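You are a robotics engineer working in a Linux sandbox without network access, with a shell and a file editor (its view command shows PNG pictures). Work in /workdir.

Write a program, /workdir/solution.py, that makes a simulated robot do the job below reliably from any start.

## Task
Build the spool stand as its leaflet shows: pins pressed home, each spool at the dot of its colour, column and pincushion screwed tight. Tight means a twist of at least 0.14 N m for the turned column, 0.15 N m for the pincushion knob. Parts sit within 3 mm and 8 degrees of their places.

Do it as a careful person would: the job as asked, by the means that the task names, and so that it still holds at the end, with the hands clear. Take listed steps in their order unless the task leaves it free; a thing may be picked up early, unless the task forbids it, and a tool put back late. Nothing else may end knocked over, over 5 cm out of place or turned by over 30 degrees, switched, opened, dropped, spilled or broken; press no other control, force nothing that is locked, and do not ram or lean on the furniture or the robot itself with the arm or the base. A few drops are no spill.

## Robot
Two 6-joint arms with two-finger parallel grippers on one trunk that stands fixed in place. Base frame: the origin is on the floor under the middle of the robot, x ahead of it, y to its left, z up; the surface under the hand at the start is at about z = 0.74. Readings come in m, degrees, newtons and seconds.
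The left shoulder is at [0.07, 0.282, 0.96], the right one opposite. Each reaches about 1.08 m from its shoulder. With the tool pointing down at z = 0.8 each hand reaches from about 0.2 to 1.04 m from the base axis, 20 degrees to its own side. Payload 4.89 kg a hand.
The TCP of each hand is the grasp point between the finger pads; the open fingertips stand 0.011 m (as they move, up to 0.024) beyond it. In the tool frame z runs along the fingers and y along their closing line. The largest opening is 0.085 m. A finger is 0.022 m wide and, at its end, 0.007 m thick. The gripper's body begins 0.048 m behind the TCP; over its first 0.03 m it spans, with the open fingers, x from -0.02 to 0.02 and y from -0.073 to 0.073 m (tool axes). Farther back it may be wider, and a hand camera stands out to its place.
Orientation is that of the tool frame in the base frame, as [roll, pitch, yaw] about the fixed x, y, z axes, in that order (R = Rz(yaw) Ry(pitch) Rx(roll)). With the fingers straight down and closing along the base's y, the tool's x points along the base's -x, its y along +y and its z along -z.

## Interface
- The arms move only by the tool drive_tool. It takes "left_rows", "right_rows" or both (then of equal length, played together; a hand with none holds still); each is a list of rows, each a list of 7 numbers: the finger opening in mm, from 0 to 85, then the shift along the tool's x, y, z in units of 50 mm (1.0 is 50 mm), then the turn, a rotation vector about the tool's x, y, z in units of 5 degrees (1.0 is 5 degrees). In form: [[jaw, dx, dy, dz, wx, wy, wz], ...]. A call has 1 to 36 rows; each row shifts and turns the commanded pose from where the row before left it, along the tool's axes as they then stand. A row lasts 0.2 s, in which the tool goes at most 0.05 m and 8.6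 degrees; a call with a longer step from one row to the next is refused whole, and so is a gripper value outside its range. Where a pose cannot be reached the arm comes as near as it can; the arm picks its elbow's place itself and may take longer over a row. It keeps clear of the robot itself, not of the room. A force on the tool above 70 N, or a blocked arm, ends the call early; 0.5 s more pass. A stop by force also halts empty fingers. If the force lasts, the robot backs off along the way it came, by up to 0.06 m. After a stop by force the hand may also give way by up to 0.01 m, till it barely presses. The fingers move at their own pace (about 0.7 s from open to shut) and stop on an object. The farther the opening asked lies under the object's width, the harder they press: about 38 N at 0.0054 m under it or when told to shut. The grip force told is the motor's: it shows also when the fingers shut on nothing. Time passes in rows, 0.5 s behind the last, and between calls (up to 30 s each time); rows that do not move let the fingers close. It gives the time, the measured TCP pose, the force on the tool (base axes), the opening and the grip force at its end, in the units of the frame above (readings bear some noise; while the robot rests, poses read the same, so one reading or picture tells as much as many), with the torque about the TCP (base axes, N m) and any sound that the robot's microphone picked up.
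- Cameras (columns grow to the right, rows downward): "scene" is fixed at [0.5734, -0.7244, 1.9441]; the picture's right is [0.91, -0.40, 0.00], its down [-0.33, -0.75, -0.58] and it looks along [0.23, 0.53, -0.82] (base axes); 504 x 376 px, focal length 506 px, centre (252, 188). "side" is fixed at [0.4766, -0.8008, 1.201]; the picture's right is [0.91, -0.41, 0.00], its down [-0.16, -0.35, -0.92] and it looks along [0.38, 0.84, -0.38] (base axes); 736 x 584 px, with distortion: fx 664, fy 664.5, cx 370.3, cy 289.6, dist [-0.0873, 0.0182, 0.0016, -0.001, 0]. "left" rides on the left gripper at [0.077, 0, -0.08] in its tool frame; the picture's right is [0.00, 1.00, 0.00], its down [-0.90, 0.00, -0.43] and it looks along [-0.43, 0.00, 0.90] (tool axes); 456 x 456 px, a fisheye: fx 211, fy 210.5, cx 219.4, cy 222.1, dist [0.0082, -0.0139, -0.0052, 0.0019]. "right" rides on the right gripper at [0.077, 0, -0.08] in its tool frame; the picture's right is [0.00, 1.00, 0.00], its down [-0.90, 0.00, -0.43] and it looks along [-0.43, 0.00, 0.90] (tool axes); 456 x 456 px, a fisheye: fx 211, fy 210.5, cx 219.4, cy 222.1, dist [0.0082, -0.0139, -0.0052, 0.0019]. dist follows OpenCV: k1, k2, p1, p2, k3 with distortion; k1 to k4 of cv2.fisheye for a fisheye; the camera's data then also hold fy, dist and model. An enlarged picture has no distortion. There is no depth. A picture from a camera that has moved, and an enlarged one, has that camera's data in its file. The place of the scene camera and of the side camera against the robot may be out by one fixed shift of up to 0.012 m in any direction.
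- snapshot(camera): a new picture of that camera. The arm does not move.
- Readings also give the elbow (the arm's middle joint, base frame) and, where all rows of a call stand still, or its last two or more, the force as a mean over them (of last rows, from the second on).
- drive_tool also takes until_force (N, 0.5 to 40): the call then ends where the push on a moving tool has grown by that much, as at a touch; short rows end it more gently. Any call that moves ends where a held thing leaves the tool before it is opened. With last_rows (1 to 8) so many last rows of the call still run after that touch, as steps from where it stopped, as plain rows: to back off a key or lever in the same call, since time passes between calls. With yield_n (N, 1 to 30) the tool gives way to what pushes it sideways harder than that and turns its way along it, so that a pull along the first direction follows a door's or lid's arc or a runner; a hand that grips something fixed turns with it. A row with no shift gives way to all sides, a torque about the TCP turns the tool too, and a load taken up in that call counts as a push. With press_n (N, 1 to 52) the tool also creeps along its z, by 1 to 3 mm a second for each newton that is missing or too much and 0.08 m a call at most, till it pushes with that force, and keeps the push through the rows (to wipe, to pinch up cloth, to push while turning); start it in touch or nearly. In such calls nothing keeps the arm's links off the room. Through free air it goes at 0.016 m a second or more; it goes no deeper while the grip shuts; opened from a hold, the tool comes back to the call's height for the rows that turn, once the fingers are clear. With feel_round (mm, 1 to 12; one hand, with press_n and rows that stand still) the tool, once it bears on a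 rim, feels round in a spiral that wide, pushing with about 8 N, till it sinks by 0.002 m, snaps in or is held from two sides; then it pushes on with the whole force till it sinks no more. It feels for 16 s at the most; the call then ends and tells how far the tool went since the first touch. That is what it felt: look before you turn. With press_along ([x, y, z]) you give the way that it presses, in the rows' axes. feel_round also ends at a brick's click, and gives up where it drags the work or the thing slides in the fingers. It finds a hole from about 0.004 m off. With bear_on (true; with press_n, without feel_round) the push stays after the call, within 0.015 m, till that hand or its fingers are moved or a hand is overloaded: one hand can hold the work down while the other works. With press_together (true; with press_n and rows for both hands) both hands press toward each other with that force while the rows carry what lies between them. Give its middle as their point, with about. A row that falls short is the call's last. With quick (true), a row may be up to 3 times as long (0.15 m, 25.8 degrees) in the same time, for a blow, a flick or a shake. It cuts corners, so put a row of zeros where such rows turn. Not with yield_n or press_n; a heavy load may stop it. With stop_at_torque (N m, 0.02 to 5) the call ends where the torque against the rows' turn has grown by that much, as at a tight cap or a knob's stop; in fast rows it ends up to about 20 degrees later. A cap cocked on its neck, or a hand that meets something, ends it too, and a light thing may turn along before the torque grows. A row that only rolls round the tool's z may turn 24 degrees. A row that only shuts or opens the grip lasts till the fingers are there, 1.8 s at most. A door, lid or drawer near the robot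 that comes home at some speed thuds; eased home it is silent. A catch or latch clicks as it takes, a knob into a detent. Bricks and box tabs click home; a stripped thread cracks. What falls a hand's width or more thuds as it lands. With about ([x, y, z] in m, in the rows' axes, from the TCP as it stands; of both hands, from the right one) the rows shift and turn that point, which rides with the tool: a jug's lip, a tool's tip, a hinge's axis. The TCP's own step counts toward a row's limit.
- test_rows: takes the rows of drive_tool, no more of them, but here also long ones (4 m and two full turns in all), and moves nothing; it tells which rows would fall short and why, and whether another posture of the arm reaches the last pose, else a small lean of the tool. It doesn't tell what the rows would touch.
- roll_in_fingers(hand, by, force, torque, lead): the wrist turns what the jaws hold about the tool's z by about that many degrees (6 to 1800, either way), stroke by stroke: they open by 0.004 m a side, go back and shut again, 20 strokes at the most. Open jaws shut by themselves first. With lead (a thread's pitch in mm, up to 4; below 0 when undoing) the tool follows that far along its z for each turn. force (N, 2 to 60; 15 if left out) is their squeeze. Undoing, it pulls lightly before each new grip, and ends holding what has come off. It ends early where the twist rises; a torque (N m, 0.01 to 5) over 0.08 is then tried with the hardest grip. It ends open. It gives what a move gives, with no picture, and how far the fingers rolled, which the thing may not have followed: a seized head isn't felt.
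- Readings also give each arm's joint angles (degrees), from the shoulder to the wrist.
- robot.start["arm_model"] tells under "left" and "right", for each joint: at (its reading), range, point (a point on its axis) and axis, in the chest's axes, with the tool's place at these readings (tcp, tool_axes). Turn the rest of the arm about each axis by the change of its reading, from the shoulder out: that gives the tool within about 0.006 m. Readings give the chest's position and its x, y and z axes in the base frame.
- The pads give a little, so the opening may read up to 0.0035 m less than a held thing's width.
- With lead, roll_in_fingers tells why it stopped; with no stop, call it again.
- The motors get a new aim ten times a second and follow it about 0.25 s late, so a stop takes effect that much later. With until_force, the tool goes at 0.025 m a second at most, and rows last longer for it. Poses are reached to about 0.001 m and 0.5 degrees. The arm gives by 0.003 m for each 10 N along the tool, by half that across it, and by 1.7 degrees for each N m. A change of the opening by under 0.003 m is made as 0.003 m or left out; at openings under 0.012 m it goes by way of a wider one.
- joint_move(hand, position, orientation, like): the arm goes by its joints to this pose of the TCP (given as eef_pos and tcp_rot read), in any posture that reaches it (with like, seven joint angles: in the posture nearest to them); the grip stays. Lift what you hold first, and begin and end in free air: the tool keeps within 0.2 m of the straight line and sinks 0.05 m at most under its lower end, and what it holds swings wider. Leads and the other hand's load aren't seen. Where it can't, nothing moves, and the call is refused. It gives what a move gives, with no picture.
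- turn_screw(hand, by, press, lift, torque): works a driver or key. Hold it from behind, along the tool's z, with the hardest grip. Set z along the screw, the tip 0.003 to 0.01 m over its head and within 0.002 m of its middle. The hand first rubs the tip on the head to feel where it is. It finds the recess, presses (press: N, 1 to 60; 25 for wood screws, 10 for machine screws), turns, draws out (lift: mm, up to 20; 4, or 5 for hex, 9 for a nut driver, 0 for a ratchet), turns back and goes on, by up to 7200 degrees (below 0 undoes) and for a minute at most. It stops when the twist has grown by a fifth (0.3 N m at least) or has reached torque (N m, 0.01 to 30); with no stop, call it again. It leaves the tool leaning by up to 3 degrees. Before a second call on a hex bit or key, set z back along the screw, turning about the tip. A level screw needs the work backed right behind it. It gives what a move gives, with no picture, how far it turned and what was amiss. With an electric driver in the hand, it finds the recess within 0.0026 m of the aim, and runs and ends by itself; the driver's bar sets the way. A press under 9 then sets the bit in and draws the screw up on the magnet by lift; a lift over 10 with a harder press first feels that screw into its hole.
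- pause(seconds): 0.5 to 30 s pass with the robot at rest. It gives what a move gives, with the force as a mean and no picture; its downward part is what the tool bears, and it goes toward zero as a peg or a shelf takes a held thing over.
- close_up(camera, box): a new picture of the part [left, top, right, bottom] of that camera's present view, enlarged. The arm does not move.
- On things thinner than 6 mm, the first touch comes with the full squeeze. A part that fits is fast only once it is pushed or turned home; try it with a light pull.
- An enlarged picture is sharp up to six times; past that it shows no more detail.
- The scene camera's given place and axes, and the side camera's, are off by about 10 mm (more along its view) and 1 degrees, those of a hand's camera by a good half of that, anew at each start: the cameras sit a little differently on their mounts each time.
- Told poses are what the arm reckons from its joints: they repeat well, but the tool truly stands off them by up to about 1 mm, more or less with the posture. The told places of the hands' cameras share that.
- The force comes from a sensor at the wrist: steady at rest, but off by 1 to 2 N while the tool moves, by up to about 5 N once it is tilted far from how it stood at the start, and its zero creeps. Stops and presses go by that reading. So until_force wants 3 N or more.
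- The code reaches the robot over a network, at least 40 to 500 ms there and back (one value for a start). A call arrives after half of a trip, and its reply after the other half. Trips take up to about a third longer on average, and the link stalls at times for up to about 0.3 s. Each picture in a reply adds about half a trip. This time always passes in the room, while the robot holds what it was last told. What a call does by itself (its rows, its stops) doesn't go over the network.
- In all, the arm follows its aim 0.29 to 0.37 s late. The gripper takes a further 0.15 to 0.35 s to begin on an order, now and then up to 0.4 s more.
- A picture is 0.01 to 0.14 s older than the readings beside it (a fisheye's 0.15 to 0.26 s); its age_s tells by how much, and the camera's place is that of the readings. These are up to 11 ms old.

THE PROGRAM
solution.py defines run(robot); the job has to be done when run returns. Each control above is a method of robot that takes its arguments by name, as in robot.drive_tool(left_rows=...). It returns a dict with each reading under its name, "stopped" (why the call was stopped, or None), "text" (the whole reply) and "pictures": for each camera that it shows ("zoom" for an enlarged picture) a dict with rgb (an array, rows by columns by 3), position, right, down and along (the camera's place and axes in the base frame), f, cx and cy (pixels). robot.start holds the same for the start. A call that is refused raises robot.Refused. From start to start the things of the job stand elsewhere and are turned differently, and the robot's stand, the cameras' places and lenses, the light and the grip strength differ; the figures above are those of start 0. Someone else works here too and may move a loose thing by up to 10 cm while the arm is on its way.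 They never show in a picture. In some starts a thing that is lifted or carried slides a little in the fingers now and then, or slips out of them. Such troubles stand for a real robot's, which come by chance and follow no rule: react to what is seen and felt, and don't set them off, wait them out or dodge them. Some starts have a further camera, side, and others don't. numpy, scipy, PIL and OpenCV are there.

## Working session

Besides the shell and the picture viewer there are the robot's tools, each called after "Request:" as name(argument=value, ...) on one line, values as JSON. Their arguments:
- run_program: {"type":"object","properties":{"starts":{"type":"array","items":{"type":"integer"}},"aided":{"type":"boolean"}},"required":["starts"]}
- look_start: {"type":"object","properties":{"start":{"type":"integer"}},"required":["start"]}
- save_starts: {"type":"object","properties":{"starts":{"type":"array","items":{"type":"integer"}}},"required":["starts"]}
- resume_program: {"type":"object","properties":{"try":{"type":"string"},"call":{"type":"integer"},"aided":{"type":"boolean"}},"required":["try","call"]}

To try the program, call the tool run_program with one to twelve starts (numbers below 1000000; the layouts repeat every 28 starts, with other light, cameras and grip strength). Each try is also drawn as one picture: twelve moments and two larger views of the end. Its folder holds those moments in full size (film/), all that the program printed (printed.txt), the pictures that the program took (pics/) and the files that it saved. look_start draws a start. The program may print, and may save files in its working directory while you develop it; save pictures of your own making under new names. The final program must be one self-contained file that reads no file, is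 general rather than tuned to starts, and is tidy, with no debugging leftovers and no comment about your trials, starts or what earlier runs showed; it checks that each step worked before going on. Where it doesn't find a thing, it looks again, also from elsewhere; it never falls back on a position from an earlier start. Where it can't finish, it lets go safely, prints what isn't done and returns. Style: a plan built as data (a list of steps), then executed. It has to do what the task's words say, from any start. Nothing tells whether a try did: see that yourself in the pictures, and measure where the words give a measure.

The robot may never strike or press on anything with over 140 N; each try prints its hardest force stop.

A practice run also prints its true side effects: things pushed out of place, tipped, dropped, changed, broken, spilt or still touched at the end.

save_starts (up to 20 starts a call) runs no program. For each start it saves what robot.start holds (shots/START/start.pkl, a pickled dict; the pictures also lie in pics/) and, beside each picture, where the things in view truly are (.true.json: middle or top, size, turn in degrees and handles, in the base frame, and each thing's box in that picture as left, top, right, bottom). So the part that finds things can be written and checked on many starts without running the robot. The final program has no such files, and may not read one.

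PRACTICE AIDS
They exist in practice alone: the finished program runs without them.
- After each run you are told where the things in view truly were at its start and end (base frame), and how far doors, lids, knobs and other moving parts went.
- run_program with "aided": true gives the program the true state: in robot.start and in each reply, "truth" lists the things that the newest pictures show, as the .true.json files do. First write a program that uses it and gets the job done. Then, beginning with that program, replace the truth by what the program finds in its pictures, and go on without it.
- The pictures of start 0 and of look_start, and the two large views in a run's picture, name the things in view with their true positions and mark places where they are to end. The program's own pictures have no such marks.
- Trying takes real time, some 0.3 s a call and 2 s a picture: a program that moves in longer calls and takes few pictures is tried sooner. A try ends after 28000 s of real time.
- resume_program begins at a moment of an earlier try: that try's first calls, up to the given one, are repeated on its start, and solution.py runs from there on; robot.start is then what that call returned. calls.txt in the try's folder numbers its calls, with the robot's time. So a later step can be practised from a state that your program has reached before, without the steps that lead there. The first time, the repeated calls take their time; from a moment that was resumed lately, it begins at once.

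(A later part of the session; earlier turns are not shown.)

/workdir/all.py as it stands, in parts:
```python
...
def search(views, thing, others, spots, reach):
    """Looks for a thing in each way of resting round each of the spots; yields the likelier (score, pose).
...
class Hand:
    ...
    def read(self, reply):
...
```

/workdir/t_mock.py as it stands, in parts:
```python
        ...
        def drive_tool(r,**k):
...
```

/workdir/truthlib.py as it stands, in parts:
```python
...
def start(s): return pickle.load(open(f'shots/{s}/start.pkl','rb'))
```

View /workdir/runs/019_start600/film.png

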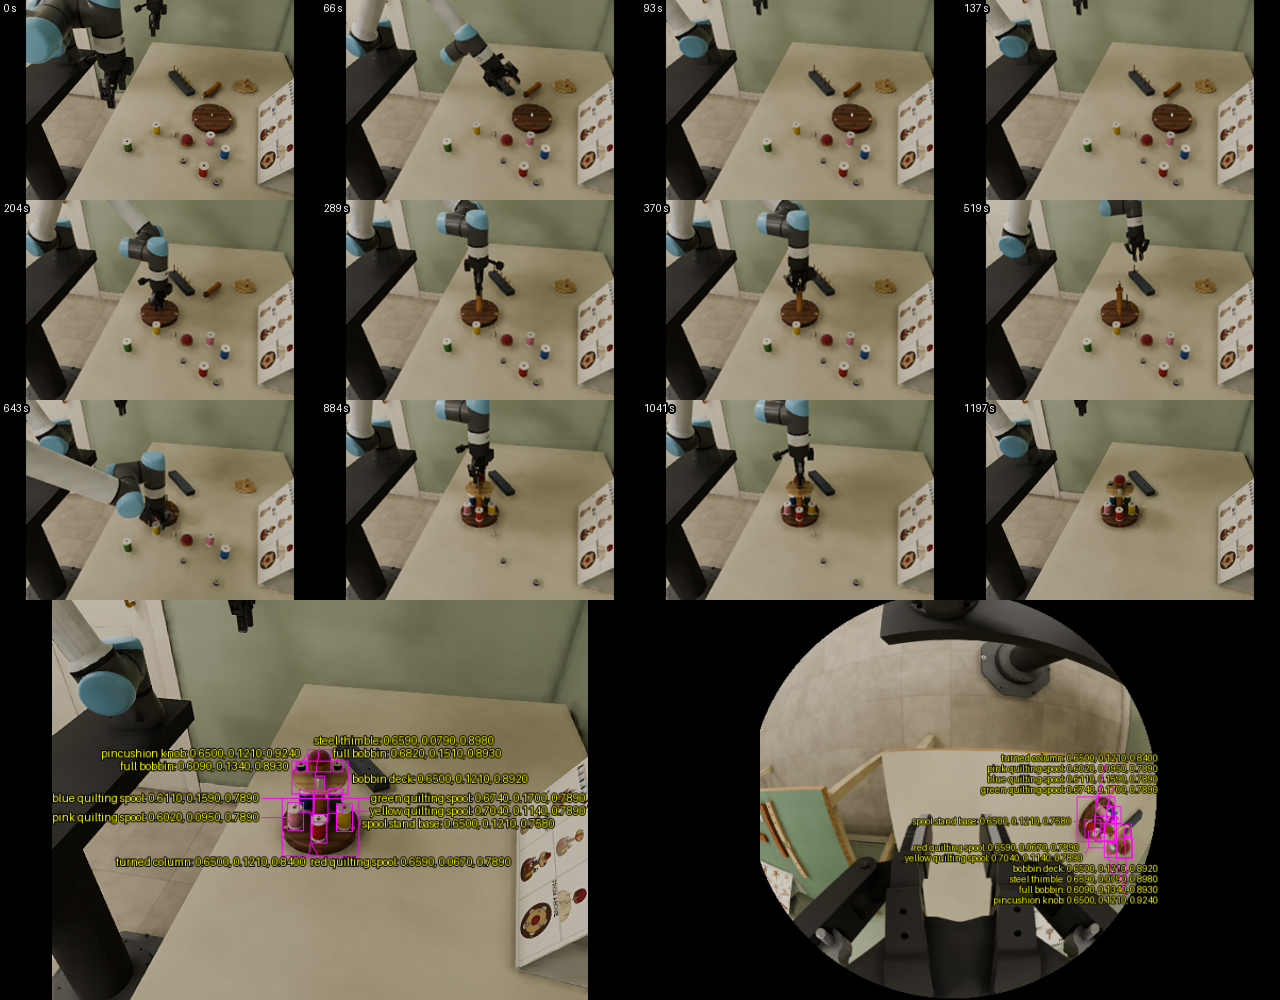

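```bash
cd /workdir && cat > t_twist.py <<'EOF'
import glob,re,sys,numpy as np
for d in sorted(glob.glob(f'runs/{sys.argv[1]}_start*')):
    L=open(d+'/log.txt').read().split('\n')
    cur=None; tz={}; zero=0; zs={}
    for l in L:
        m=re.search(r'STEP (.*)',l)
        if m: cur=m.group(1)
        m=re.search(r" [lr] n3 +\[.* Tz (-?[\d.]+) gap ([\d.]+)",l)
        if m and float(m[2])>(55 if cur=='knob' else 40): zero=float(m[1])
        m=re.search(r" [lr] n8 \{'press_n': [\d.]+\} \[ *(-?[\d.]+) +(-?[\d.]+) +([\d.]+)\].* Tz (-?[\d.]+) gap [\d.]+ gf ([\d.]+)",l)
        if m and cur in('knob','column'): tz.setdefault(cur,[]).append(round(float(m[4])-zero,2)); zs.setdefault(cur,[]).append(float(m[3])); gf=m[5]
    for k in tz: print(d[5:],k,'gf',gf,'n',len(tz[k]),'sink %.1f'%(zs[k][-min(len(zs[k]),20)]-zs[k][-1]),' '.join('%.2f'%t for t in tz[k][-16:]))
EOF
python t_twist.py 019; grep -n "STEP deck\|slipped\|STEP knob" runs/019_start601/log.txt
```

```text
019_start525 column gf 22.4 n 9 sink 3.5 -0.01 -0.01 0.19 0.19 0.22 0.25 0.23 0.20 0.32
019_start525 knob gf 22.4 n 11 sink 8.9 -0.01 0.08 0.09 0.10 0.11 0.14 0.16 0.17 0.24 0.19 0.32
019_start529 column gf 20.8 n 19 sink 7.7 0.17 0.16 0.17 0.15 0.13 0.10 0.12 0.14 0.19 0.19 0.25 0.23 0.26 0.25 0.22 0.19
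019_start529 knob gf 20.8 n 10 sink 9.2 0.02 0.09 0.12 -0.01 0.11 0.12 0.17 0.21 0.24 0.28
019_start600 column gf 30.8 n 9 sink 2.8 0.00 0.01 0.21 0.23 0.22 0.25 0.23 0.25 0.57
019_start600 knob gf 30.8 n 12 sink 8.8 0.03 0.08 0.10 0.11 0.11 0.12 0.15 0.16 0.12 0.19 0.23 0.26
019_start601 column gf 19.9 n 18 sink 5.7 0.11 0.10 0.14 0.10 0.10 0.16 0.17 0.19 0.18 0.20 0.21 0.24 0.23 0.23 0.23 0.23
019_start601 knob gf 19.9 n 13 sink 13.9 -0.02 0.07 0.13 0.17 0.08 0.04 0.07 0.08 0.15 0.15 0.19 0.24 0.27
019_start602 column gf 34.7 n 15 sink 4.7 -0.01 -0.01 0.04 0.06 0.16 0.12 0.12 0.17 0.19 0.18 0.24 0.21 0.19 0.21 0.30
019_start602 knob gf 34.7 n 12 sink 7.3 0.03 0.07 0.11 0.11 0.10 0.14 0.15 0.18 0.20 0.21 0.26 0.30
019_start603 column gf 38.5 n 8 sink 3.0 -0.02 0.17 0.20 0.21 0.23 0.24 0.25 0.27
019_start603 knob gf 38.5 n 1 sink 0.0 0.00
019_start604 column gf 30.6 n 9 sink 3.5 0.03 0.03 0.11 0.10 0.14 0.15 0.16 0.20 0.43
019_start604 knob gf 30.6 n 15 sink 9.5 0.01 0.06 0.08 0.09 0.11 0.08 0.03 0.12 0.16 0.16 0.17 0.22 0.23 0.26 0.28
019_start605 column gf 44.4 n 10 sink 3.3 0.02 0.02 0.19 0.19 0.21 0.22 0.24 0.23 0.25 0.59
019_start605 knob gf 44.4 n 11 sink 8.5 -0.01 0.08 0.09 0.09 0.11 0.14 0.15 0.16 0.22 0.24 0.29
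019_start606 column gf 33.5 n 10 sink 3.5 0.03 0.15 0.18 0.19 0.20 0.20 0.23 0.21 0.23 0.30
019_start606 knob gf 33.5 n 13 sink 10.0 0.00 0.04 0.05 0.11 0.13 0.16 0.18 0.21 0.25 0.16 0.17 0.26 0.34
019_start607 column gf 26.1 n 18 sink 4.9 0.10 0.13 0.15 0.12 0.07 0.12 0.16 0.17 0.19 0.21 0.19 0.23 0.23 0.23 0.26 0.28
019_start607 knob gf 26.1 n 10 sink 7.8 -0.02 0.10 0.10 0.09 0.12 0.14 0.18 0.23 0.21 0.29
019_start608 column gf 31.9 n 14 sink 3.2 -0.03 -0.02 0.14 0.14 0.18 0.21 0.19 0.18 0.17 0.21 0.23 0.22 0.22 0.27
019_start608 knob gf 31.9 n 9 sink 9.9 -0.01 0.05 0.06 0.10 0.10 0.15 0.17 0.22 0.28
019_start609 column gf 22.6 n 18 sink 7.7 0.18 0.20 0.19 0.21 0.18 0.16 0.09 0.11 0.06 0.17 0.21 0.20 0.18 0.22 0.19 0.24
019_start609 knob gf 22.6 n 24 sink 8.7 0.25 0.26 0.26 0.24 0.11 0.16 0.18 0.13 0.07 0.14 0.21 0.24 0.19 0.23 0.15 0.18
360:[407 1007s] STEP deck
368:[415 1032s] TROUBLE the deck slipped out of the fingers
384:[437 1073s] STEP deck
391:[443 1093s] TROUBLE the deck slipped out of the fingers
406:[464 1128s] STEP deck
414:[471 1152s] TROUBLE the deck slipped out of the fingers
431:[492 1195s] STEP deck
450:[509 1240s] STEP knob
```

```bash
cd /workdir && awk '/STEP knob/,/STEP bobbin 1/' runs/019_start603/log.txt | cut -c1-230 | tail -45
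```

```text
[423 977s]     l n3  [700.2  56.  934.4] roll 159.5 F [-0.9 -0.5  0.1] Tz 0.02 gap 62.6 gf 0.2  
[424 979s]     l n1  [700.9  57.  934.5] roll 159.7 F [1.  0.8 1. ] Tz 0.04 gap 47.3 gf 38.8  
[425 987s]     l n36 {'press_n': 10.1, 'stop_at_torque': 0.08} [701.   58.2 933.4] roll -112.2 F [-3.3  3.  10.2] Tz 0.03 gap 47.3 gf 38.2  
[426 989s]     l n5 {'press_n': 10.1, 'stop_at_torque': 0.08} [701.   57.7 933.2] roll -152.1 F [0.3 1.3 9.9] Tz 0.02 gap 47.3 gf 37.9  
[427 990s]     l n3  [700.9  57.8 933.3] roll -152.1 F [2.1 0.5 0.3] Tz 0.02 gap 47.3 gf 38.2  
[427 990s]       left 1.2
[428 991s]     l n1  [699.9  56.8 932.9] roll -152.0 F [0.1 0.5 0.3] Tz 0.01 gap 62.6 gf 0.1  
[429 991s]   fit deck share 0.80 moved [-0.2 -0.4  0.1] turned [ 0.  0. -0.] at [700.   56.5 891.9] 
[431 998s]     l n3  [699.6  55.8 932.2] roll 159.9 F [-0.6 -0.4 -0.2] Tz 0.0 gap 62.6 gf 0.1  
[432 999s]     l n1  [700.5  56.5 932.7] roll 160.0 F [0.3 1.7 0.1] Tz -0.01 gap 47.6 gf 39.1  
[433 1011s]     l n36 {'press_n': 9.78, 'stop_at_torque': 0.08} [701.1  57.3 930.9] roll -112.0 F [-2.4  5.1  9.9] Tz 0.03 gap 47.6 gf 37.3  
[434 1013s]     l n5 {'press_n': 9.78, 'stop_at_torque': 0.08} [701.2  56.8 930.7] roll -151.9 F [-0.2  5.2  9.7] Tz 0.02 gap 47.3 gf 37.4  
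[435 1014s]     l n3  [701.   56.9 930.5] roll -152.3 F [1.  4.2 1.8] Tz 0.03 gap 47.3 gf 38.2  
[436 1015s]     l n3  [701.1  56.5 930.7] roll -152.2 F [-0.1  3.8 -0.1] Tz 0.0 gap 47.3 gf 37.3  
[436 1015s]       left -0.8
[437 1017s]     l n1  [700.1  55.9 931. ] roll -152.2 F [-0.3  0.8 -0.3] Tz 0.0 gap 62.6 gf 0.1  
[438 1017s]   fit deck share 0.78 moved [ 0.1 -0.5  0.1] turned [ 0.   0.  -0.1] at [700.1  56.1 891.9] 
[440 1023s]     l n3  [699.3  55.5 932.2] roll 160.1 F [-0.5 -0.3 -0.2] Tz -0.01 gap 62.6 gf 0.0  
[441 1025s]     l n1  [700.3  56.  932.6] roll 160.1 F [0.9 2.1 1. ] Tz -0.02 gap 47.6 gf 39.2  
[442 1032s]     l n36 {'press_n': 9.78, 'stop_at_torque': 0.08} [700.1  56.3 932. ] roll 31.3 F [ 0.1 -0.2  0.3] Tz -0.02 gap 47.6 gf 38.7 stopped in row 20 (left hand): the torque grew by the amount asked; the commanded pose is n
[443 1034s]     l n8 {'press_n': 7.78} [700.3  56.2 932. ] roll 29.4 F [-1.6  0.3  8.1] Tz 0.06 gap 47.6 gf 39.1  
[444 1036s]     l n8 {'press_n': 7.78} [700.3  56.2 932. ] roll 27.5 F [-1.9  0.3  7.8] Tz 0.07 gap 47.6 gf 38.6  
[445 1038s]     l n8 {'press_n': 7.78} [700.4  56.1 932. ] roll 25.4 F [-2.4  0.9  7.4] Tz 0.08 gap 47.6 gf 38.5  
[446 1040s]     l n8 {'press_n': 7.78} [700.4  56.2 932. ] roll 23.5 F [-2.2  0.5  8.2] Tz 0.07 gap 47.6 gf 38.9  
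[447 1043s]     l n8 {'press_n': 7.78} [700.5  56.1 932. ] roll 21.2 F [-2.2  0.5  7.5] Tz 0.1 gap 47.6 gf 38.8  
[448 1045s]     l n8 {'press_n': 7.78} [700.5  56.2 932. ] roll 19.4 F [-2.   0.5  7.9] Tz 0.09 gap 47.6 gf 38.8  
[449 1047s]     l n8 {'press_n': 7.78} [700.5  56.2 932. ] roll 17.2 F [-2.   0.7  7.9] Tz 0.13 gap 47.6 gf 39.1  
[450 1050s]     l n8 {'press_n': 7.78} [700.6  56.2 932. ] roll 15.3 F [-2.   0.5  8. ] Tz 0.14 gap 47.6 gf 39.0  
[451 1052s]     l n8 {'press_n': 7.78} [700.6  56.2 932. ] roll 13.4 F [-2.1  0.6  7.9] Tz 0.16 gap 47.6 gf 38.7  
[452 1054s]     l n8 {'press_n': 7.78} [700.6  56.3 932. ] roll 11.5 F [-2.2  0.6  7.7] Tz 0.16 gap 47.6 gf 39.2  
[453 1056s]     l n8 {'press_n': 7.78} [700.6  56.3 932. ] roll 9.6 F [-1.5  0.2  7.7] Tz 0.2 gap 47.6 gf 38.8  
[454 1059s]     l n8 {'press_n': 7.78} [700.7  56.2 932. ] roll 7.8 F [-1.8  0.3  7.8] Tz 0.21 gap 47.6 gf 38.9  
[455 1061s]     l n8 {'press_n': 7.78} [700.7  56.2 932. ] roll 5.8 F [-1.8  0.3  7.7] Tz 0.25 gap 47.6 gf 38.7  
[456 1063s]     l n8 {'press_n': 7.78} [700.7  56.3 932. ] roll 3.8 F [-1.5  0.4  7.7] Tz 0.32 gap 47.6 gf 39.1  
[456 1063s]       left -0.6
[456 1063s]  release knob at [700.1  56.1 904.8]
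[457 1064s]     l n3  [700.7  56.2 932. ] roll 3.7 F [-0.6 -0.1  2.1] Tz 0.2 gap 47.6 gf 39.1  
[458 1066s]     l n3  [700.7  56.2 932. ] roll 3.6 F [-0.3  0.   0.1] Tz 0.17 gap 47.6 gf 38.8  
[459 1067s]     l n1  [700.6  56.2 932. ] roll 3.2 F [-0.5 -0.2 -0.2] Tz -0.01 gap 61.5 gf 0.0  
[461 1069s]   fit base share 0.87 moved [ 0.3  0.6 -0. ] turned [ 0.   0.  -0.6] at [700.4  56.7 752.2] 
[461 1069s]   fit deck share 0.86 moved [-0.  -0.5 -0.1] turned [ 0.   0.  -2.1] at [700.3  56.2 891.8] 
[461 1069s]  aligned 0.7
[462 1069s]   fit deck share 0.86 moved [-0.  -0.  -0.1] turned [0. 0. 0.] at [700.3  56.2 891.7] 
[463 1069s]   fit knob share 0.87 moved [0.5 0.4 0.2] turned [-0.2  1.4 -0. ] at [700.8  56.6 923.6] 
[463 1069s] STEP bobbin 1
```

```bash
cd /workdir && sed -n 358,372p runs/019_start601/log.txt | cut -c1-250; echo; sed -n 384,392p runs/019_start601/log.txt | cut -c1-250; echo; sed -n 406,415p runs/019_start601/log.txt | cut -c1-250; echo; sed -n 431,450p runs/019_start601/log.txt | cut -c1-250
```

```text
[406 1007s]   fit base share 0.79 moved [-0.2  0.2  0. ] turned [0. 0. 0.] at [722.8 -18.3 751.8] 
[407 1007s]   fit pink spool share 0.92 moved [-0.3 -0.5  0.6] turned [ 0.1  0.  -0. ] at [670.4 -32.6 789.2] 
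[407 1007s] STEP deck
[407 1007s]  take deck left slant 0 for rest [722.8 -18.3 879.8]
[410 1020s]   settle deck score 0.74 moved [-1.8  0.6 -0.3] at [830.8 366.6 752.7] 
[411 1023s]     l n3  [830.3 367.9 835.1] roll 3.7 F [0.1 0.6 1.3] Tz 0.02 gap 44.4 gf 0.1  
[412 1025s]     l n3  [830.3 367.8 835.2] roll 3.7 F [0.  0.6 1.4] Tz 0.01 gap 44.4 gf 0.1  
[413 1028s]     l n14 {'until_force': 5} [830.4 367.9 775. ] roll 3.7 F [0.2 0.5 1. ] Tz 0.01 gap 44.4 gf 0.1  
[414 1031s]     l n1  [830.3 367.9 775.2] roll 3.9 F [0.  0.7 1.2] Tz 0.01 gap 29.7 gf 21.0  
[415 1032s]     l n5  [830.1 367.9 804.6] roll 3.9 F [-0.1  0.4  0.5] Tz -0.01 gap 0.0 gf 16.4 stopped in row 5 (left hand): the held thing left the tool; the commanded pose is now the measured one {'stopped in row 5 (left hand)': 'the held thing lef
[415 1032s] TROUBLE the deck slipped out of the fingers
[415 1032s] PREPARE
[416 1034s]     l n1  [830.1 367.9 804.7] roll 3.9 F [0.1 0.3 0.3] Tz -0.01 gap 19.9 gf 0.0  
[419 1043s]     l n1  [ 468.6  240.6 1179.4] roll 7.7 F [ 1.8 -0.1  2.4] Tz 0.02 gap 85.1 gf 0.1  
[428 1054s]     r n1  [ 468.5 -240.5 1180.8] roll 7.5 F [ 1.2 -0.3  1.6] Tz 0.02 gap 85.1 gf 0.1  

[437 1073s] STEP deck
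[437 1073s]  take deck left slant 0 for rest [724.  -17.6 879.8]
[439 1081s]   settle deck score 0.75 moved [-0.4 -0.1 -0.3] at [830.4 368.5 752.7] 
[440 1084s]     l n3  [831.2 368.6 845.3] roll 8.3 F [-0.   0.7  1.1] Tz 0.02 gap 44.4 gf 0.1  
[441 1089s]     l n17 {'until_force': 5} [831.2 368.8 775.3] roll 8.3 F [-0.1  0.4  1.3] Tz 0.01 gap 44.4 gf 0.1  
[442 1091s]     l n1  [831.2 368.8 775.4] roll 8.3 F [-0.1  0.5  1.5] Tz 0.01 gap 29.7 gf 20.9  
[443 1093s]     l n5  [831.4 368.7 805. ] roll 8.3 F [-0.3  0.8  0.2] Tz 0.0 gap 0.0 gf 12.6 stopped in row 5 (left hand): the held thing left the tool; the commanded pose is now the measured one {'stopped in row 5 (left hand)': 'the held thing left 
[443 1093s] TROUBLE the deck slipped out of the fingers
[443 1093s] PREPARE

[464 1128s] STEP deck
[464 1128s]  take deck left slant 0 for rest [724.4 -18.3 880. ]
[466 1136s]   settle deck score 0.73 moved [ 0.  -0.2 -0.4] at [829.5 370.4 752.7] 
[467 1139s]     l n3  [829.7 370.6 846.5] roll 12.8 F [0.1 0.2 1.2] Tz 0.02 gap 44.4 gf 0.1  
[468 1144s]     l n17 {'until_force': 5} [830.  370.8 775.8] roll 12.8 F [0.1 0.8 1.2] Tz 0.03 gap 44.4 gf 0.2  
[469 1146s]     l n1  [830.  370.8 775.9] roll 12.8 F [0.1 0.8 1.3] Tz 0.03 gap 29.7 gf 20.9  
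[470 1148s]     l n5  [829.8 370.8 805.6] roll 12.8 F [-0.3  0.1 -0.2] Tz 0.01 gap 29.7 gf 20.3  
[471 1152s]     l n23  [792.9 111.9 886.6] roll 0.4 F [0.  0.8 1.1] Tz 0.0 gap 0.0 gf 17.4 stopped in row 14 (left hand): the held thing left the tool; the commanded pose is now the measured one {'stopped in row 14 (left hand)': 'the held thing left 
[471 1152s] TROUBLE the deck slipped out of the fingers
[471 1152s] PREPARE

[492 1195s] STEP deck
[492 1195s]  take deck left slant 0 for rest [723.7 -18.1 880. ]
[494 1205s]   settle deck score 0.70 moved [-0.2 -0.1  0.1] at [812.  173.4 752.8] 
[495 1208s]     l n3  [812.4 173.6 845.8] roll 5.2 F [0.1 0.3 1.6] Tz 0.02 gap 44.1 gf 0.0  
[496 1212s]     l n16 {'until_force': 5} [812.4 173.6 775.5] roll 5.2 F [0.1 0.3 1.1] Tz 0.03 gap 44.1 gf 0.0  
[497 1214s]     l n1  [812.4 173.6 775.6] roll 5.2 F [0.1 0.4 1.3] Tz 0.03 gap 29.7 gf 20.9  
[498 1216s]     l n5  [812.2 173.6 805.9] roll 5.2 F [-0.2  0.6 -0.3] Tz 0.01 gap 29.7 gf 21.0  
[500 1221s]   fit deck in hand share 0.81 moved [0.1 0.2 0. ] turned [-0.  -0.  -0.1] at [723.8 -17.6 963.1] 
[501 1221s]   fit base share 0.93 moved [-0.3 -0.2  0.2] turned [0. 0. 0.] at [723.3 -18.3 752.2] 
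[502 1227s]     l n3  [723.6 -19.  971. ] roll -6.3 F [0.2 0.1 0.3] Tz 0.02 gap 29.7 gf 21.3  
[503 1229s]     l n3  [723.6 -19.  971. ] roll -6.3 F [0.1 0.2 0.3] Tz 0.02 gap 29.7 gf 21.0  
[504 1232s]     l n23 {'until_force': 4} [723.9 -18.7 937.3] roll -6.3 F [-0.2  0.2 -0.2] Tz 0.01 gap 29.7 gf 20.2 stopped in row 14 (left hand): the force on the tool changed by as much as was asked; the commanded pose now lies on the row's lin {'st
[504 1232s]       left 21.4
[505 1236s]     l n14 {'press_n': 7.3} [724.  -18.6 918.8] roll -6.3 F [-0.1  0.5  0.7] Tz 0.02 gap 29.7 gf 20.5  
[505 1236s]       left 2.9
[505 1236s]  release deck at [723.3 -18.3 880.2]
[506 1237s]     l n1  [724.  -18.6 918.8] roll -6.3 F [-0.3  0.1  1.3] Tz 0.02 gap 43.7 gf 0.1  
[508 1240s]   fit base share 0.95 moved [0.2 0.1 0.1] turned [0.  0.  0.1] at [723.5 -18.2 752.2] 
[509 1240s]   fit deck share 0.83 moved [ 0.3 -0.3 -1. ] turned [ 0.  -0.   1.4] at [723.8 -18.5 892.2] 
[509 1240s] STEP knob
```

```bash
cd /workdir && cat src/p2_vision.py; awk 'length>120{print FILENAME": "FNR": "length}' src/p*.py
```

```text
# ---------------------------------------------------------------- pictures

# Each colour against the table's: its hue (degrees), its saturation and the logarithm of its brightness.
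COLOURS = {
    "red": (11, 0.56, -1.0), "yellow": (50, 0.38, -0.4), "green": (101, 0.22, -0.85), "blue": (-140, 0.31, -0.68),
    "pink": (-23, 0.1, -0.22), "purple": (-92, 0.11, -0.9), "crimson": (-2, 0.3, -0.95), "brass": (44, 0.41, -1.5),
    "gold": (44, 0.47, -0.85), "cherry": (33, 0.38, -0.8), "maple": (40, 0.18, -0.4), "walnut": (24, 0.24, -1.08),
    "slate": (-146, 0.065, -0.95), "white": (-135, 0.043, 0.17), "steel": (0, 0.0, -0.1)}
DIRECTIONS = 8
BLIND = np.float32(0.3)
RAY_SHARES = np.linspace(0.02, 1, 40) ** 1.6


def camera_pose(picture):
    axes = np.column_stack([picture["right"], picture["down"], picture["along"]])
    return frame(Rotation.from_matrix(axes).as_matrix(), picture["position"])


def stitched(tiles, f=800.0):
    """One picture out of enlarged pictures that were taken from the same place."""
    windows = np.array([(np.array([[0, 0], tile["rgb"].shape[1::-1]]) - [tile["cx"], tile["cy"]]) / tile["f"]
                        for tile in tiles])
    centre = -windows[:, 0].min(axis=0) * f
    size = tuple(int(value) for value in windows[:, 1].max(axis=0) * f + centre)
    total = 0
    for tile, window in zip(tiles, windows):
        ramps = [np.minimum(np.arange(n), np.arange(n)[::-1]) for n in tile["rgb"].shape[:2]]
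        weight = np.outer(*ramps)[..., None].astype(np.float32)
        scale = f / tile["f"]
        warp = np.column_stack([np.eye(2) * scale, window[0] * f + centre + (scale - 1) / 2])
        total = total + cv2.warpAffine(np.dstack([tile["rgb"] * weight, weight]), warp, size)
    rgb = (total[..., :3] / np.maximum(total[..., 3:], 0.01)).round().astype(np.uint8)
    return dict(tiles[0], rgb=rgb, blank=total[..., 3] == 0, f=f, cx=centre[0], cy=centre[1])


def bodies_of(solids, pose):
    return [(solid, pose @ solid.place) for solid in solids]


def bulk_of(things):
    return [body for thing in things for body in bodies_of(thing.shape.bulk, thing.pose)]


def unhidden(eye, points, bodies):
    """Which of the points lie behind none of the bodies."""
    rays = unit(eye - points)
    seen = np.ones(len(points), bool)
    for solid, pose in bodies:
        offsets = carry(pose, solid.middle) - points
        along = (offsets * rays).sum(axis=1)
        half = np.sqrt(np.maximum(solid.radius ** 2 - (offsets ** 2).sum(axis=1) + along ** 2, 0))
        near = seen & (half > 0) & (along + half > 0)
        if near.any():
            first = np.maximum(along - half, 0)[near, None]
            steps = first + ((along + half)[near, None] - first) * RAY_SHARES
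            samples = points[near, None] + rays[near, None] * steps[..., None]
            seen[near] = ~solid.holds(carry(inverse(pose), samples)).any(axis=1)
    return seen


class View:
    """An enlarged picture of a hand camera, with the fingers as they stood in it."""

    def __init__(self, picture, hand):
        self.hand, self.rgb, self.f = hand, picture["rgb"].astype(np.float32), picture["f"]
        self.centre = np.array([picture["cx"], picture["cy"]]) - 0.5
        self.size = np.array(self.rgb.shape[1::-1])
        self.told = raised(hand.pose, -hand.height_error) @ hand.mount
        self.fingers = [(Block(low / MM - 1, high / MM + 1), hand.pose) for low, high in gripper_boxes(hand.gap)[:9]]
        self.filled = cv2.dilate(np.float32(picture.get("blank", np.zeros(self.size[::-1]))), np.ones((9, 9))) == 0
        self.smooth = cv2.GaussianBlur(self.rgb, (0, 0), 1.0)

    @property
    def pose(self):
        return raised(self.told, self.hand.height_error) @ self.hand.lens_error

    @property
    def eye(self):
        return self.pose[:3, 3]

    def project(self, points, pose=None):
        local = carry(inverse(self.pose if pose is None else pose), points)
        return local[..., :2] / np.maximum(local[..., 2:], MM) * self.f + self.centre

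    def on_level(self, pixel, height):
        """Where the ray through a pixel comes to this height."""
        pose = self.pose
        ray = pose[:3, :3] @ np.append((pixel - self.centre) / self.f, 1)
        return pose[:3, 3] + ray * (height - pose[2, 3]) / ray[2]

    def pixel_size(self, point):
        return carry(inverse(self.pose), point)[2] / self.f

    def within(self, points):
        pixels = self.project(points)
        inside = ((pixels > 3) & (pixels < self.size - 4)).all(axis=1)
        inside[inside] = self.filled[tuple(pixels[inside].astype(int).T[::-1])]
        return inside

    def median(self, points):
        """The middling colour at these points."""
        return np.median(self.smooth[tuple(self.project(points[self.within(points)]).astype(int).T[::-1])], axis=0)

    def outline(self, bodies, screens=()):
        """Points on the bodies' edges that neither they nor the screens hide, with their normals in the picture."""
        edges = [(pose, *solid.edges(carry(inverse(pose), self.eye))) for solid, pose in bodies]
        points = np.concatenate([carry(pose, points) for pose, points, _ in edges])
        tangents = np.concatenate([tangents @ pose[:3, :3].T for pose, _, tangents in edges])
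        seen = unhidden(self.eye, points, [*bodies, *screens])
        points, tangents = points[seen], tangents[seen]
        along = unit(self.project(points + 0.1 * MM * tangents) - self.project(points))
        return points, along[:, ::-1] * [-1, 1]

    def painted(self, shape, pose):
        """For each colour of the shape, the points of it that face the camera."""
        patches = {}
        for colour, (points, normals) in shape.paint.items():
            points = carry(pose, points)
            points = points[((normals @ pose[:3, :3].T) * unit(self.eye - points)).sum(axis=1) > 0.17]
            points = points[::len(points) // 60 + 1]
            points = points[unhidden(self.eye, points, bodies_of(shape.solids, pose))]
            if len(points) > 3:
                patches[colour] = points
        return patches

    def nearest_edges(self, pixels, normals, reach):
        """How far along each normal the nearest clear edge lies, and its contrast to a pixel."""
        steps = np.arange(-reach, reach + 0.01, 0.25)
        profiles = 0
        for aside in (-2, 0, 2):
            places = (pixels + aside * normals[:, ::-1] * [1, -1])[:, None] + normals[:, None] * steps[:, None]
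            profiles = profiles + cv2.remap(self.smooth, places.astype(np.float32), None, cv2.INTER_CUBIC) / 3
        slopes = cv2.GaussianBlur(np.linalg.norm(np.gradient(profiles, 0.25, axis=1), axis=2), (7, 1), 1.5)
        peaks = np.zeros_like(slopes)
        peaks[:, 1:-1] = slopes[:, 1:-1] * ((slopes[:, 1:-1] >= slopes[:, 2:]) & (slopes[:, 1:-1] > slopes[:, :-2]))
        best = np.argmax(np.sqrt(peaks) * np.exp(-0.5 * (steps / (0.6 * reach)) ** 2), axis=1)
        return steps[best], peaks[np.arange(len(best)), best]

    def covered(self, things):
        """A mask of the pixels that tell nothing new: off the picture, on a finger or on one of the things."""
        mask = (~self.filled).astype(np.uint8)
        for solid, pose in self.fingers + bulk_of(things):
            points = carry(pose, solid.corners(solid.radius / 3))
            if carry(inverse(self.pose), points)[:, 2].min() > 10 * MM:
                cv2.fillConvexPoly(mask, cv2.convexHull(self.project(points).round().astype(np.int32)), 1)
        return cv2.dilate(mask, np.ones((7, 7)), borderType=cv2.BORDER_CONSTANT, borderValue=1)


def edge_maps(rgb):
    """For each direction, how clear and sharp an edge lies across it at each pixel."""
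    light = cv2.GaussianBlur(np.log(rgb + 25), (0, 0), 0.9)
    dx, dy = cv2.Sobel(light, -1, 1, 0) / 8, cv2.Sobel(light, -1, 0, 1) / 8
    xx, xy, yy = (dx * dx).mean(axis=2), (dx * dy).mean(axis=2), (dy * dy).mean(axis=2)
    energy = xx + yy + 1e-9
    steep = np.sqrt(energy)
    crest = np.maximum(steep - 0.8 * cv2.GaussianBlur(steep, (0, 0), 2.5), 0) ** 2
    clear = crest / (crest + 0.004 ** 2)
    return [clear * np.square(np.square((c * c * xx + 2 * c * s * xy + s * s * yy) / energy))
            for c, s in ((math.cos(a), math.sin(a)) for a in np.arange(DIRECTIONS) * math.pi / DIRECTIONS)]


def directions_of(normals):
    """The edge map that each normal belongs to, and weights by which the rarer directions count for more."""
    directions = np.round(np.arctan2(normals[:, 1], normals[:, 0]) / math.pi * DIRECTIONS).astype(int) % DIRECTIONS
    weights = np.bincount(directions)[directions] ** -0.5
    return directions, weights / weights.sum()


def likeness(relative, colour):
    """How near each pixel, taken against the table's colour, is to the colour of that name."""
    hue, saturation, light = COLOURS[colour]
    total = relative.sum(axis=-1) + 1e-3
    phases = np.array([0, 120, 240], np.float32) * DEG - hue * DEG
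    apart = (((relative @ np.cos(phases) / total - saturation) / (0.02 + 0.3 * saturation)) ** 2
             + (relative @ np.sin(phases) / total / (0.022 + 0.07 * saturation)) ** 2)
    return np.exp(-0.5 * (apart + ((np.log(total / 3) - light) / (0.25 + 0.3 * abs(light))) ** 2))


def match(view, covered, shape, poses, reach, grain):
    """Slides a shape over a view, in poses that share their middle; returns the best (score, pose)."""
    middle = carry(poses[0], shape.middle)
    size = view.pixel_size(middle)
    if size * view.f < 60 * MM or (np.abs(view.project(middle) - view.size / 2) > view.size / 2 + reach / size).any():
        return 0.0, poses[0]
    scale = max(1.0, grain / size)
    slack = math.ceil(reach / size / scale)
    half = slack + math.ceil(1.7 * shape.extent / size / scale)
    full = round((2 * half + 1) * scale)
    corner = (view.project(middle) - full / 2).round()
    rgb, blind = (cv2.resize(cv2.warpAffine(image, np.column_stack([np.eye(2), -corner]), (full, full),
                                            borderMode=cv2.BORDER_REPLICATE),
                             (2 * half + 1,) * 2, interpolation=cv2.INTER_AREA) for image in (view.rgb, covered))
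    tints = {colour: np.where(blind, BLIND, likeness(rgb / view.hand.table_colour, colour)) for colour in shape.paint}
    chief = next(iter(view.painted(shape, poses[0]) or shape.paint))
    if reach > 35 * MM and cv2.blur(tints[chief], (3, 3)).max() < 0.5:
        return 0.0, poses[0]
    edges = [np.where(blind, BLIND / 3, layer) for layer in edge_maps(rgb)]

    def cells(points):
        pixels = (view.project(points) - corner + 0.5) * (2 * half + 1) / full
        return np.clip(pixels.astype(int), slack, 2 * half - slack)

    def slid(layers, places, weights):
        return sum(float(weight) * layer[y - slack:y + slack + 1, x - slack:x + slack + 1]
                   for layer, (x, y), weight in zip(layers, places, weights))

    best = 0.0, poses[0]
    for pose in poses:
        points, normals = view.outline(bodies_of(shape.solids, pose))
        if len(points) == 0:
            continue
        spaced = np.unique(cells(points) // 2, axis=0, return_index=True)[1]
        directions, weights = directions_of(normals[spaced])
        scores = slid([edges[k] for k in directions], cells(points[spaced]), weights)
        patches = [slid(itertools.repeat(tints[colour]), cells(spots), itertools.repeat(1 / len(spots)))
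                   for colour, spots in view.painted(shape, pose).items()]
        if patches:
            scores = scores ** 0.6 * (patches[0] * np.mean(patches, axis=0)) ** 0.2
        if scores.max() > best[0]:
            offset = (np.array(np.unravel_index(scores.argmax(), scores.shape))[::-1] - slack) * scale
            best = float(scores.max()), shift(*(view.on_level(view.project(middle) + offset, middle[2]) - middle)) @ pose
    return best


def likeliest(view, bodies, others, turns, shifts, odds):
    """The small motion that lays the bodies' outline best on the edges of a view.

    It is one of the turns and then one of the shifts; odds holds the logarithm of each pair's chance.
    """
    scale = max(1.0, 0.55 * MM / view.pixel_size(carry(bodies[0][1], bodies[0][0].middle)))
    layers = np.array(edge_maps(cv2.resize(view.rgb, None, fx=1 / scale, fy=1 / scale, interpolation=cv2.INTER_AREA)))
    scores = np.array(odds)
    for row, turned in zip(scores, turns):
        points, normals = view.outline([(solid, turned @ pose) for solid, pose in bodies], others + view.fingers)
        points, normals = points[view.within(points)], normals[view.within(points)]
        if len(points) >= 12:
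            spaced = np.unique(view.project(points) // (3 * scale), axis=0, return_index=True)[1]
            cells = ((view.project(points[spaced] + shifts[:, None]) + 0.5) / scale).astype(int)
            cells = cells.clip(0, np.array(layers.shape[:0:-1]) - 1)
            directions, weights = directions_of(normals[spaced])
            row += 40 * layers[directions, cells[..., 1], cells[..., 0]] @ weights
    best_turn, best_shift = np.unravel_index(scores.argmax(), scores.shape)
    return shift(*shifts[best_shift]) @ turns[best_turn]


def log_chances(angles, offsets, angle_spread, offset_spreads):
    """For each pair of an angle and an offset, the logarithm of its chance by the normal law."""
    return -0.5 * np.add.outer((angles / angle_spread) ** 2, ((offsets / offset_spreads) ** 2).sum(axis=1))


def refine(view, bodies, others, pivot, spread, reach=6.0):
    """Fits bodies that move as one to the edges of a view.

    spread tells how far they may shift along and turn about the pivot's axes. Returns the motion
    and the share of their outline that then lies on an edge.
    """
    def motion(change):
        return pivot @ shift(*(change * spread)[:3]) @ turn(*(change * spread)[3:]) @ inverse(pivot)

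    change, share = np.zeros(6), 0.0
    noise = max(0.5, 0.12 * MM / view.pixel_size(bodies[0][1][:3, 3]))
    for span in np.geomspace(reach, 2.0 + noise, 6).tolist() + [2.0 + noise] * 2:
        moved = motion(change)
        points, normals = view.outline([(solid, moved @ pose) for solid, pose in bodies])
        seen = view.within(points) & unhidden(view.eye, points, others + view.fingers)
        if seen.sum() < max(12, 0.04 * len(seen)):
            return np.eye(4), 0.0
        points, normals, pixels = points[seen], normals[seen], view.project(points[seen])
        offsets, contrast = view.nearest_edges(pixels, normals, span)
        slopes = np.column_stack([
            ((view.project(carry(motion(change + nudge) @ inverse(moved), points)) - pixels) * normals).sum(axis=1)
            for nudge in 0.01 * np.eye(6)]) / 0.01
        step, trust = np.zeros(6), directions_of(normals)[1] * contrast / (contrast + 4) * 40 / noise ** 2
        for _ in range(5):
            weighted = slopes.T * trust / (1 + ((offsets - slopes @ step) / (span / 3)) ** 2)
            step = np.linalg.solve(weighted @ slopes + np.eye(6), weighted @ offsets - change)
        change = change + step
        share = float(np.mean((np.abs(offsets) < 2 * noise) & (contrast > 1.2)))
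    return motion(change), share


# The scores at which a finding counts, and the share of an outline that has to lie on edges.
SURE, LIKELY, FITS = 0.48, 0.38, 0.45


def best_of(findings):
    return max(findings, key=lambda finding: finding[0], default=(0.0, None))


def tip_shows(view, shape, pose):
    """How plainly the thin end of a shape shows where this pose puts it."""
    tip = carry(pose, shape.tip)
    tip = tip[view.within(tip) & unhidden(view.eye, tip, view.fingers + bodies_of(shape.trunk, pose))]
    return likeness(view.median(tip) / view.hand.table_colour, next(iter(shape.paint))) if len(tip) > 2 else BLIND


def settle(view, covered, thing, pose, reach, others):
    """The exact place of a thing on a level top, near a rough one and whichever way round: (score, pose)."""
    shape, found = thing.shape, []
    for reading in shape.readings(pose):
        _, pose = match(view, covered, shape, [reading], reach, shape.grain)
        if variants := shape.variants(pose):
            _, pose = match(view, covered, shape, variants, 1.5 * shape.grain + 6 * MM * askew(pose), 1.2 * MM)
        middle = carry(pose, shape.middle)
        pose = refine(view, bodies_of(shape.solids, pose), bulk_of(others), shift(*middle), shape.freedom(pose),
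                      max(5.0, 2.5 * shape.grain / view.pixel_size(middle)))[0] @ pose
        score, _ = match(view, covered, shape, [pose], 0.0, shape.grain / 1.5)
        found.append((score + 0.5 * tip_shows(view, shape, pose), score, pose))
    return best_of(found)[1:]


def search(views, thing, others, spots, reach):
    """Looks for a thing in each way of resting round each of the spots; yields the likelier (score, pose).

    A place that a second view bears out scores higher, and a thing that would stand askew lower.
    """
    shape, masks, rough = thing.shape, {view: view.covered(others) for view in views}, []
    for view, rest, spot in itertools.product(views, thing.rests, spots):
        score, pose = match(view, masks[view], shape, [shift(*spot) @ pose for pose in rest], reach, 1.3 * shape.grain)
        if score > BLIND + 0.01:
            rough.append((score, pose, view))
    for _, guess, view in sorted(rough, key=lambda entry: -entry[0])[:5 * len(thing.rests) + 1]:
        score, pose = settle(view, masks[view], thing, guess, 10 * MM + shape.grain, others)
        backing = [match(second, masks[second], shape, [pose], 20 * MM, shape.grain)[0]
                   for second in views if second is not view]
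        yield (score + max([0.7 * score] + backing)) / 1.7 - 0.08 * askew(guess), pose


def base_in(view, base):
    """The base's pose as a camera that is not yet calibrated sees it, or None."""
    covered, pose = view.covered([]), base.pose
    for reach in (35 * MM, 8 * MM):
        sight = unit(carry(pose, BASE.middle) - view.eye)
        _, pose = best_of(match(view, covered, BASE, [shift(*depth * MM * sight) @ pose], reach, 2 * MM)
                          for depth in range(-36, 37, 6))
    score, pose = settle(view, covered, base, pose, 3 * MM, [])
    motion, share = refine(view, bodies_of(BASE.solids, pose), [], pose, np.array([6 * MM] * 3 + [2 * DEG] * 3))
    return motion @ pose if score > LIKELY and share > 0.7 else None
src/p2_vision.py: 223: 121
src/p4_bench.py: 48: 126
src/p4_bench.py: 76: 122
src/p4_bench.py: 111: 123
src/p4_bench.py: 177: 127
src/p5_job.py: 244: 122
src/p5_job.py: 384: 121
src/p5_job.py: 505: 121
```

```bash
cd /workdir && cat > t_twist.py <<'EOF'
import glob,re,sys,numpy as np
for d in sorted(glob.glob(f'runs/{sys.argv[1]}_start*')):
    L=open(d+'/log.txt').read().split('\n')
    cur=None; tz={}; zero=0; zs={}
    for l in L:
        m=re.search(r'STEP (.*)',l)
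        if m: cur=m.group(1)
        m=re.search(r" [lr] n3 +\[.* Tz (-?[\d.]+) gap ([\d.]+)",l)
        if m and float(m[2])>(55 if cur=='knob' else 40): zero=float(m[1])
        if "stop_at_torque" in l and cur in tz: tz[cur]=[]; zs[cur]=[]
        m=re.search(r" [lr] n[78] \{'press_n': [\d.]+\} \[ *(-?[\d.]+) +(-?[\d.]+) +([\d.]+) *\].* Tz (-?[\d.]+) gap [\d.]+ gf ([\d.]+)",l)
        if m and cur in('knob','column'): tz.setdefault(cur,[]).append(round(float(m[4])-zero,2)); zs.setdefault(cur,[]).append(float(m[3])); gf=m[5]
    for k in tz:
        print(d[9:],k,'gf',gf,'n',len(tz[k]),'sink %.1f'%(zs[k][0]-zs[k][-1]),' '.join('%02d'%round(t*100) for t in tz[k]))
        if len(sys.argv)>2 and zs[k][0]-zs[k][-1]>1: print('      dz', ' '.join('%.1f'%t for t in -np.diff(zs[k])))
EOF
python t_twist.py 019 1
```

```text
start525 column gf 22.4 n 7 sink 0.5 19 19 22 25 23 20 32
start525 knob gf 22.4 n 10 sink 0.3 08 09 10 11 14 16 17 24 19 32
start529 column gf 20.8 n 21 sink 3.8 16 14 17 16 17 15 13 10 03 12 14 19 19 22 20 25 23 26 25 22 19
      dz -0.0 -0.0 0.1 0.1 0.3 0.4 0.3 0.2 0.3 0.2 0.1 0.3 0.1 -0.0 0.1 0.1 0.2 0.3 0.4 0.3
start529 knob gf 20.8 n 9 sink 0.0 09 12 -1 11 12 17 21 24 28
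start600 column gf 31.1 n 7 sink 0.1 21 23 22 25 23 25 57
start600 knob gf 31.1 n 12 sink 0.8 08 10 11 11 12 15 16 12 19 23 26 29
start601 column gf 19.9 n 18 sink 0.6 11 10 14 10 10 16 17 19 19 18 20 21 24 23 23 25 23 23
start601 knob gf 19.9 n 17 sink 4.4 07 08 09 10 13 13 17 08 04 07 08 15 15 19 22 24 27
      dz 0.1 -0.0 -0.0 -0.0 0.2 0.1 0.9 0.7 0.7 0.7 0.3 0.1 0.2 0.1 0.2 0.1
start602 column gf 34.7 n 11 sink 0.4 16 12 12 17 19 18 24 21 19 21 30
start602 knob gf 34.7 n 11 sink 0.1 07 11 11 10 14 15 18 20 21 26 30
start603 column gf 39.1 n 7 sink 0.0 17 20 21 23 24 25 27
start603 knob gf 39.1 n 14 sink 0.0 07 08 09 08 11 10 14 15 17 17 21 22 26 33
start604 column gf 30.6 n 12 sink 0.0 11 10 14 15 16 20 23 24 25 24 26 43
start604 knob gf 30.6 n 14 sink 1.5 06 08 09 11 08 03 12 16 16 17 22 23 26 28
      dz -0.0 0.1 0.1 0.3 0.3 0.1 -0.0 0.2 0.1 -0.0 0.1 0.2 -0.0
start605 column gf 44.4 n 8 sink 0.1 19 19 21 22 24 23 25 59
start605 knob gf 44.4 n 10 sink 0.1 08 09 09 11 14 15 16 22 24 29
start606 column gf 33.5 n 10 sink 0.3 15 18 19 20 20 23 21 23 22 30
start606 knob gf 33.5 n 10 sink 0.7 11 13 16 18 21 25 16 17 26 34
start607 column gf 26.1 n 16 sink 0.0 10 13 15 12 07 12 16 17 19 21 19 23 23 23 26 28
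start607 knob gf 26.1 n 9 sink 0.3 10 10 09 12 14 18 23 21 29
start608 column gf 31.9 n 12 sink 0.1 14 14 18 21 19 18 17 21 23 22 22 27
start608 knob gf 31.9 n 8 sink 0.6 10 10 15 17 17 20 22 28
start609 column gf 22.6 n 18 sink 3.3 16 18 20 19 21 18 16 09 11 06 10 17 21 20 18 22 19 24
      dz -0.0 0.1 -0.0 0.2 0.2 0.3 0.5 0.2 0.3 0.4 0.2 0.3 0.1 0.1 -0.0 0.2 0.2
start609 knob gf 22.6 n 24 sink 8.7 07 08 10 13 15 19 19 25 26 26 24 11 16 14 18 13 07 14 21 24 19 23 15 18
      dz -0.0 -0.0 -0.0 -0.0 0.1 -0.0 0.2 -0.0 0.4 0.4 1.0 0.8 0.7 0.9 0.5 0.5 0.4 0.3 0.5 0.4 0.4 0.7 0.5
```

```bash
cd /workdir && awk '/STEP column/,/STEP pin 1/' runs/019_start605/log.txt | cut -c1-150 | tail -12; cat > solution.py <<'EOF'
def run(robot):
    hand = "left" if robot.start["left_finger_gap"] < 0.04 else "right"
    still = [0, 0, 0, 0, 0, 0, 0]
    for k in range(14):
        r = robot.drive_tool(**{hand + "_rows": [still, still, [0, 0, 0, 0, 0, 0, 0.2], [0, 0, 0, 0, 0, 0, 0.2]] + [still] * 4}, press_n=8 if k < 7 else 20)
        print(k, r[hand + "_ft_torque"][2], r[hand + "_eef_pos"][2], r[hand + "_joint angles"][6], r.get("heard"), r["stopped"])
EOF
```

```text
[147 458s]     l n8 {'press_n': 8.1} [739.8   1.3 886.1] roll 151.5 F [-1.6  1.6  8. ] Tz 0.23 gap 31.2 gf 44.6  
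[148 460s]     l n8 {'press_n': 8.1} [739.8   1.3 886.1] roll 149.4 F [-1.4  1.3  7.6] Tz 0.22 gap 31.2 gf 44.8  
[149 463s]     l n8 {'press_n': 8.1} [739.9   1.3 886.1] roll 147.4 F [-1.3  1.4  8.4] Tz 0.24 gap 31.2 gf 44.6  
[150 466s]     l n8 {'press_n': 8.1} [739.9   1.3 886.1] roll 146.0 F [-1.3  1.1  7.8] Tz 0.58 gap 31.2 gf 44.4  
[150 466s]       left -0.1
[150 466s]  release column at [739.5   1.2 763.9]
[151 467s]     l n3  [739.9   1.3 886.1] roll 145.6 F [-0.4  0.6  2.6] Tz 0.34 gap 31.2 gf 44.6  
[152 469s]     l n3  [739.8   1.2 886.1] roll 145.4 F [-0.2  0.4  0.4] Tz 0.22 gap 31.2 gf 44.8  
[153 470s]     l n1  [739.8   1.2 886.2] roll 144.9 F [-0.3  0.6 -0. ] Tz -0.03 gap 45.9 gf 0.1  
[155 473s]   fit base share 0.97 moved [0.6 0.  0.3] turned [ 0.  0. -1.] at [740.1   1.2 752.2] 
[156 473s]   fit column share 0.79 moved [ 0.1 -0.   0.4] turned [ 0.1  0.1 -0. ] at [740.2   1.2 840.6] 
[156 473s] STEP pin 1
```

Request:
resume_program(try="019_start605", call=150, aided=false)

```text
start 605: the program ran to its end; ended at 502 s after 14 calls; force stops 0; side effects: sew column is still touched; picture: runs/020_start605/film.png
truly, at the start (base frame, m): spool stand base middle [0.772, 0.01, 0.758], turned 158.0 degrees; red quilting spool middle [0.853, -0.234, 0.765], turned 109.0 degrees; yellow quilting spool middle [0.713, -0.21, 0.765], turned -100.0 degrees; green quilting spool middle [0.856, -0.43, 0.765], turned -179.0 degrees; blue quilting spool middle [0.937, -0.076, 0.765], turned 174.0 degrees; pink quilting spool middle [0.786, -0.174, 0.765], turned 158.0 degrees; bobbin deck middle [0.88, 0.327, 0.753], turned -95.0 degrees; steel thimble middle [0.765, -0.301, 0.751], turned 39.0 degrees; full bobbin middle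 [0.96, -0.139, 0.746], turned 126.0 degrees; full bobbin middle [0.867, -0.137, 0.746], turned -156.0 degrees; turned column middle [1.024, 0.223, 0.756], turned 18.0 degrees; pincushion knob middle [0.931, -0.256, 0.759], turned 158.0 degrees; brass spool pin middle [0.732, 0.314, 0.781], turned 154.0 degrees; brass spool pin middle [0.714, 0.278, 0.781], turned 154.0 degrees; brass spool pin middle [0.696, 0.242, 0.781], turned 154.0 degrees; brass spool pin middle [0.679, 0.206, 0.781], turned 154.0 degrees
truly, at the end (base frame, m): spool stand base middle [0.741, 0.001, 0.758], turned 147.0 degrees; red quilting spool middle [0.853, -0.234, 0.765], turned 109.0 degrees; yellow quilting spool middle [0.713, -0.21, 0.765], turned -100.0 degrees; green quilting spool middle [0.856, -0.43, 0.765], turned -179.0 degrees; blue quilting spool middle [0.937, -0.076, 0.765], turned 174.0 degrees; pink quilting spool middle [0.786, -0.174, 0.765], turned 158.0 degrees; bobbin deck middle [0.88, 0.327, 0.753], turned -95.0 degrees; steel thimble middle [0.765, -0.301, 0.751], turned 39.0 degrees; full bobbin middle [0.96, -0.139, 0.746], turned 126.0 degrees; full bobbin middle [0.867, -0.137, 0.746], turned -156.0 degrees; turned column middle [0.741, 0.001, 0.84], turned 36.0 degrees; pincushion knob middle [0.931, -0.256, 0.759], turned 158.0 degrees; brass spool pin middle [0.732, 0.314, 0.781], turned 154.0 degrees; brass spool pin middle [0.714, 0.278, 0.781], turned 154.0 degrees; brass spool pin middle [0.696, 0.242, 0.781], turned 154.0 degrees; brass spool pin middle [0.679, 0.206, 0.781], turned 154.0 degrees
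0 0.53 0.8862 144.2 None None
1 0.53 0.8861 142.0 None None
2 0.46 0.8861 140.0 None None
3 0.61 0.8861 138.3 None None
4 0.54 0.886 135.9 None None
5 0.54 0.886 134.1 None None
6 0.64 0.886 131.9 None None
7 0.45 0.8856 129.8 None None
8 0.46 0.8852 127.5 None None
9 0.45 0.8849 125.7 None None
10 0.36 0.8845 123.5 None None
11 0.32 0.8841 121.3 None None
12 0.18 0.8837 119.4 None None
13 0.25 0.8835 117.1 None None
```

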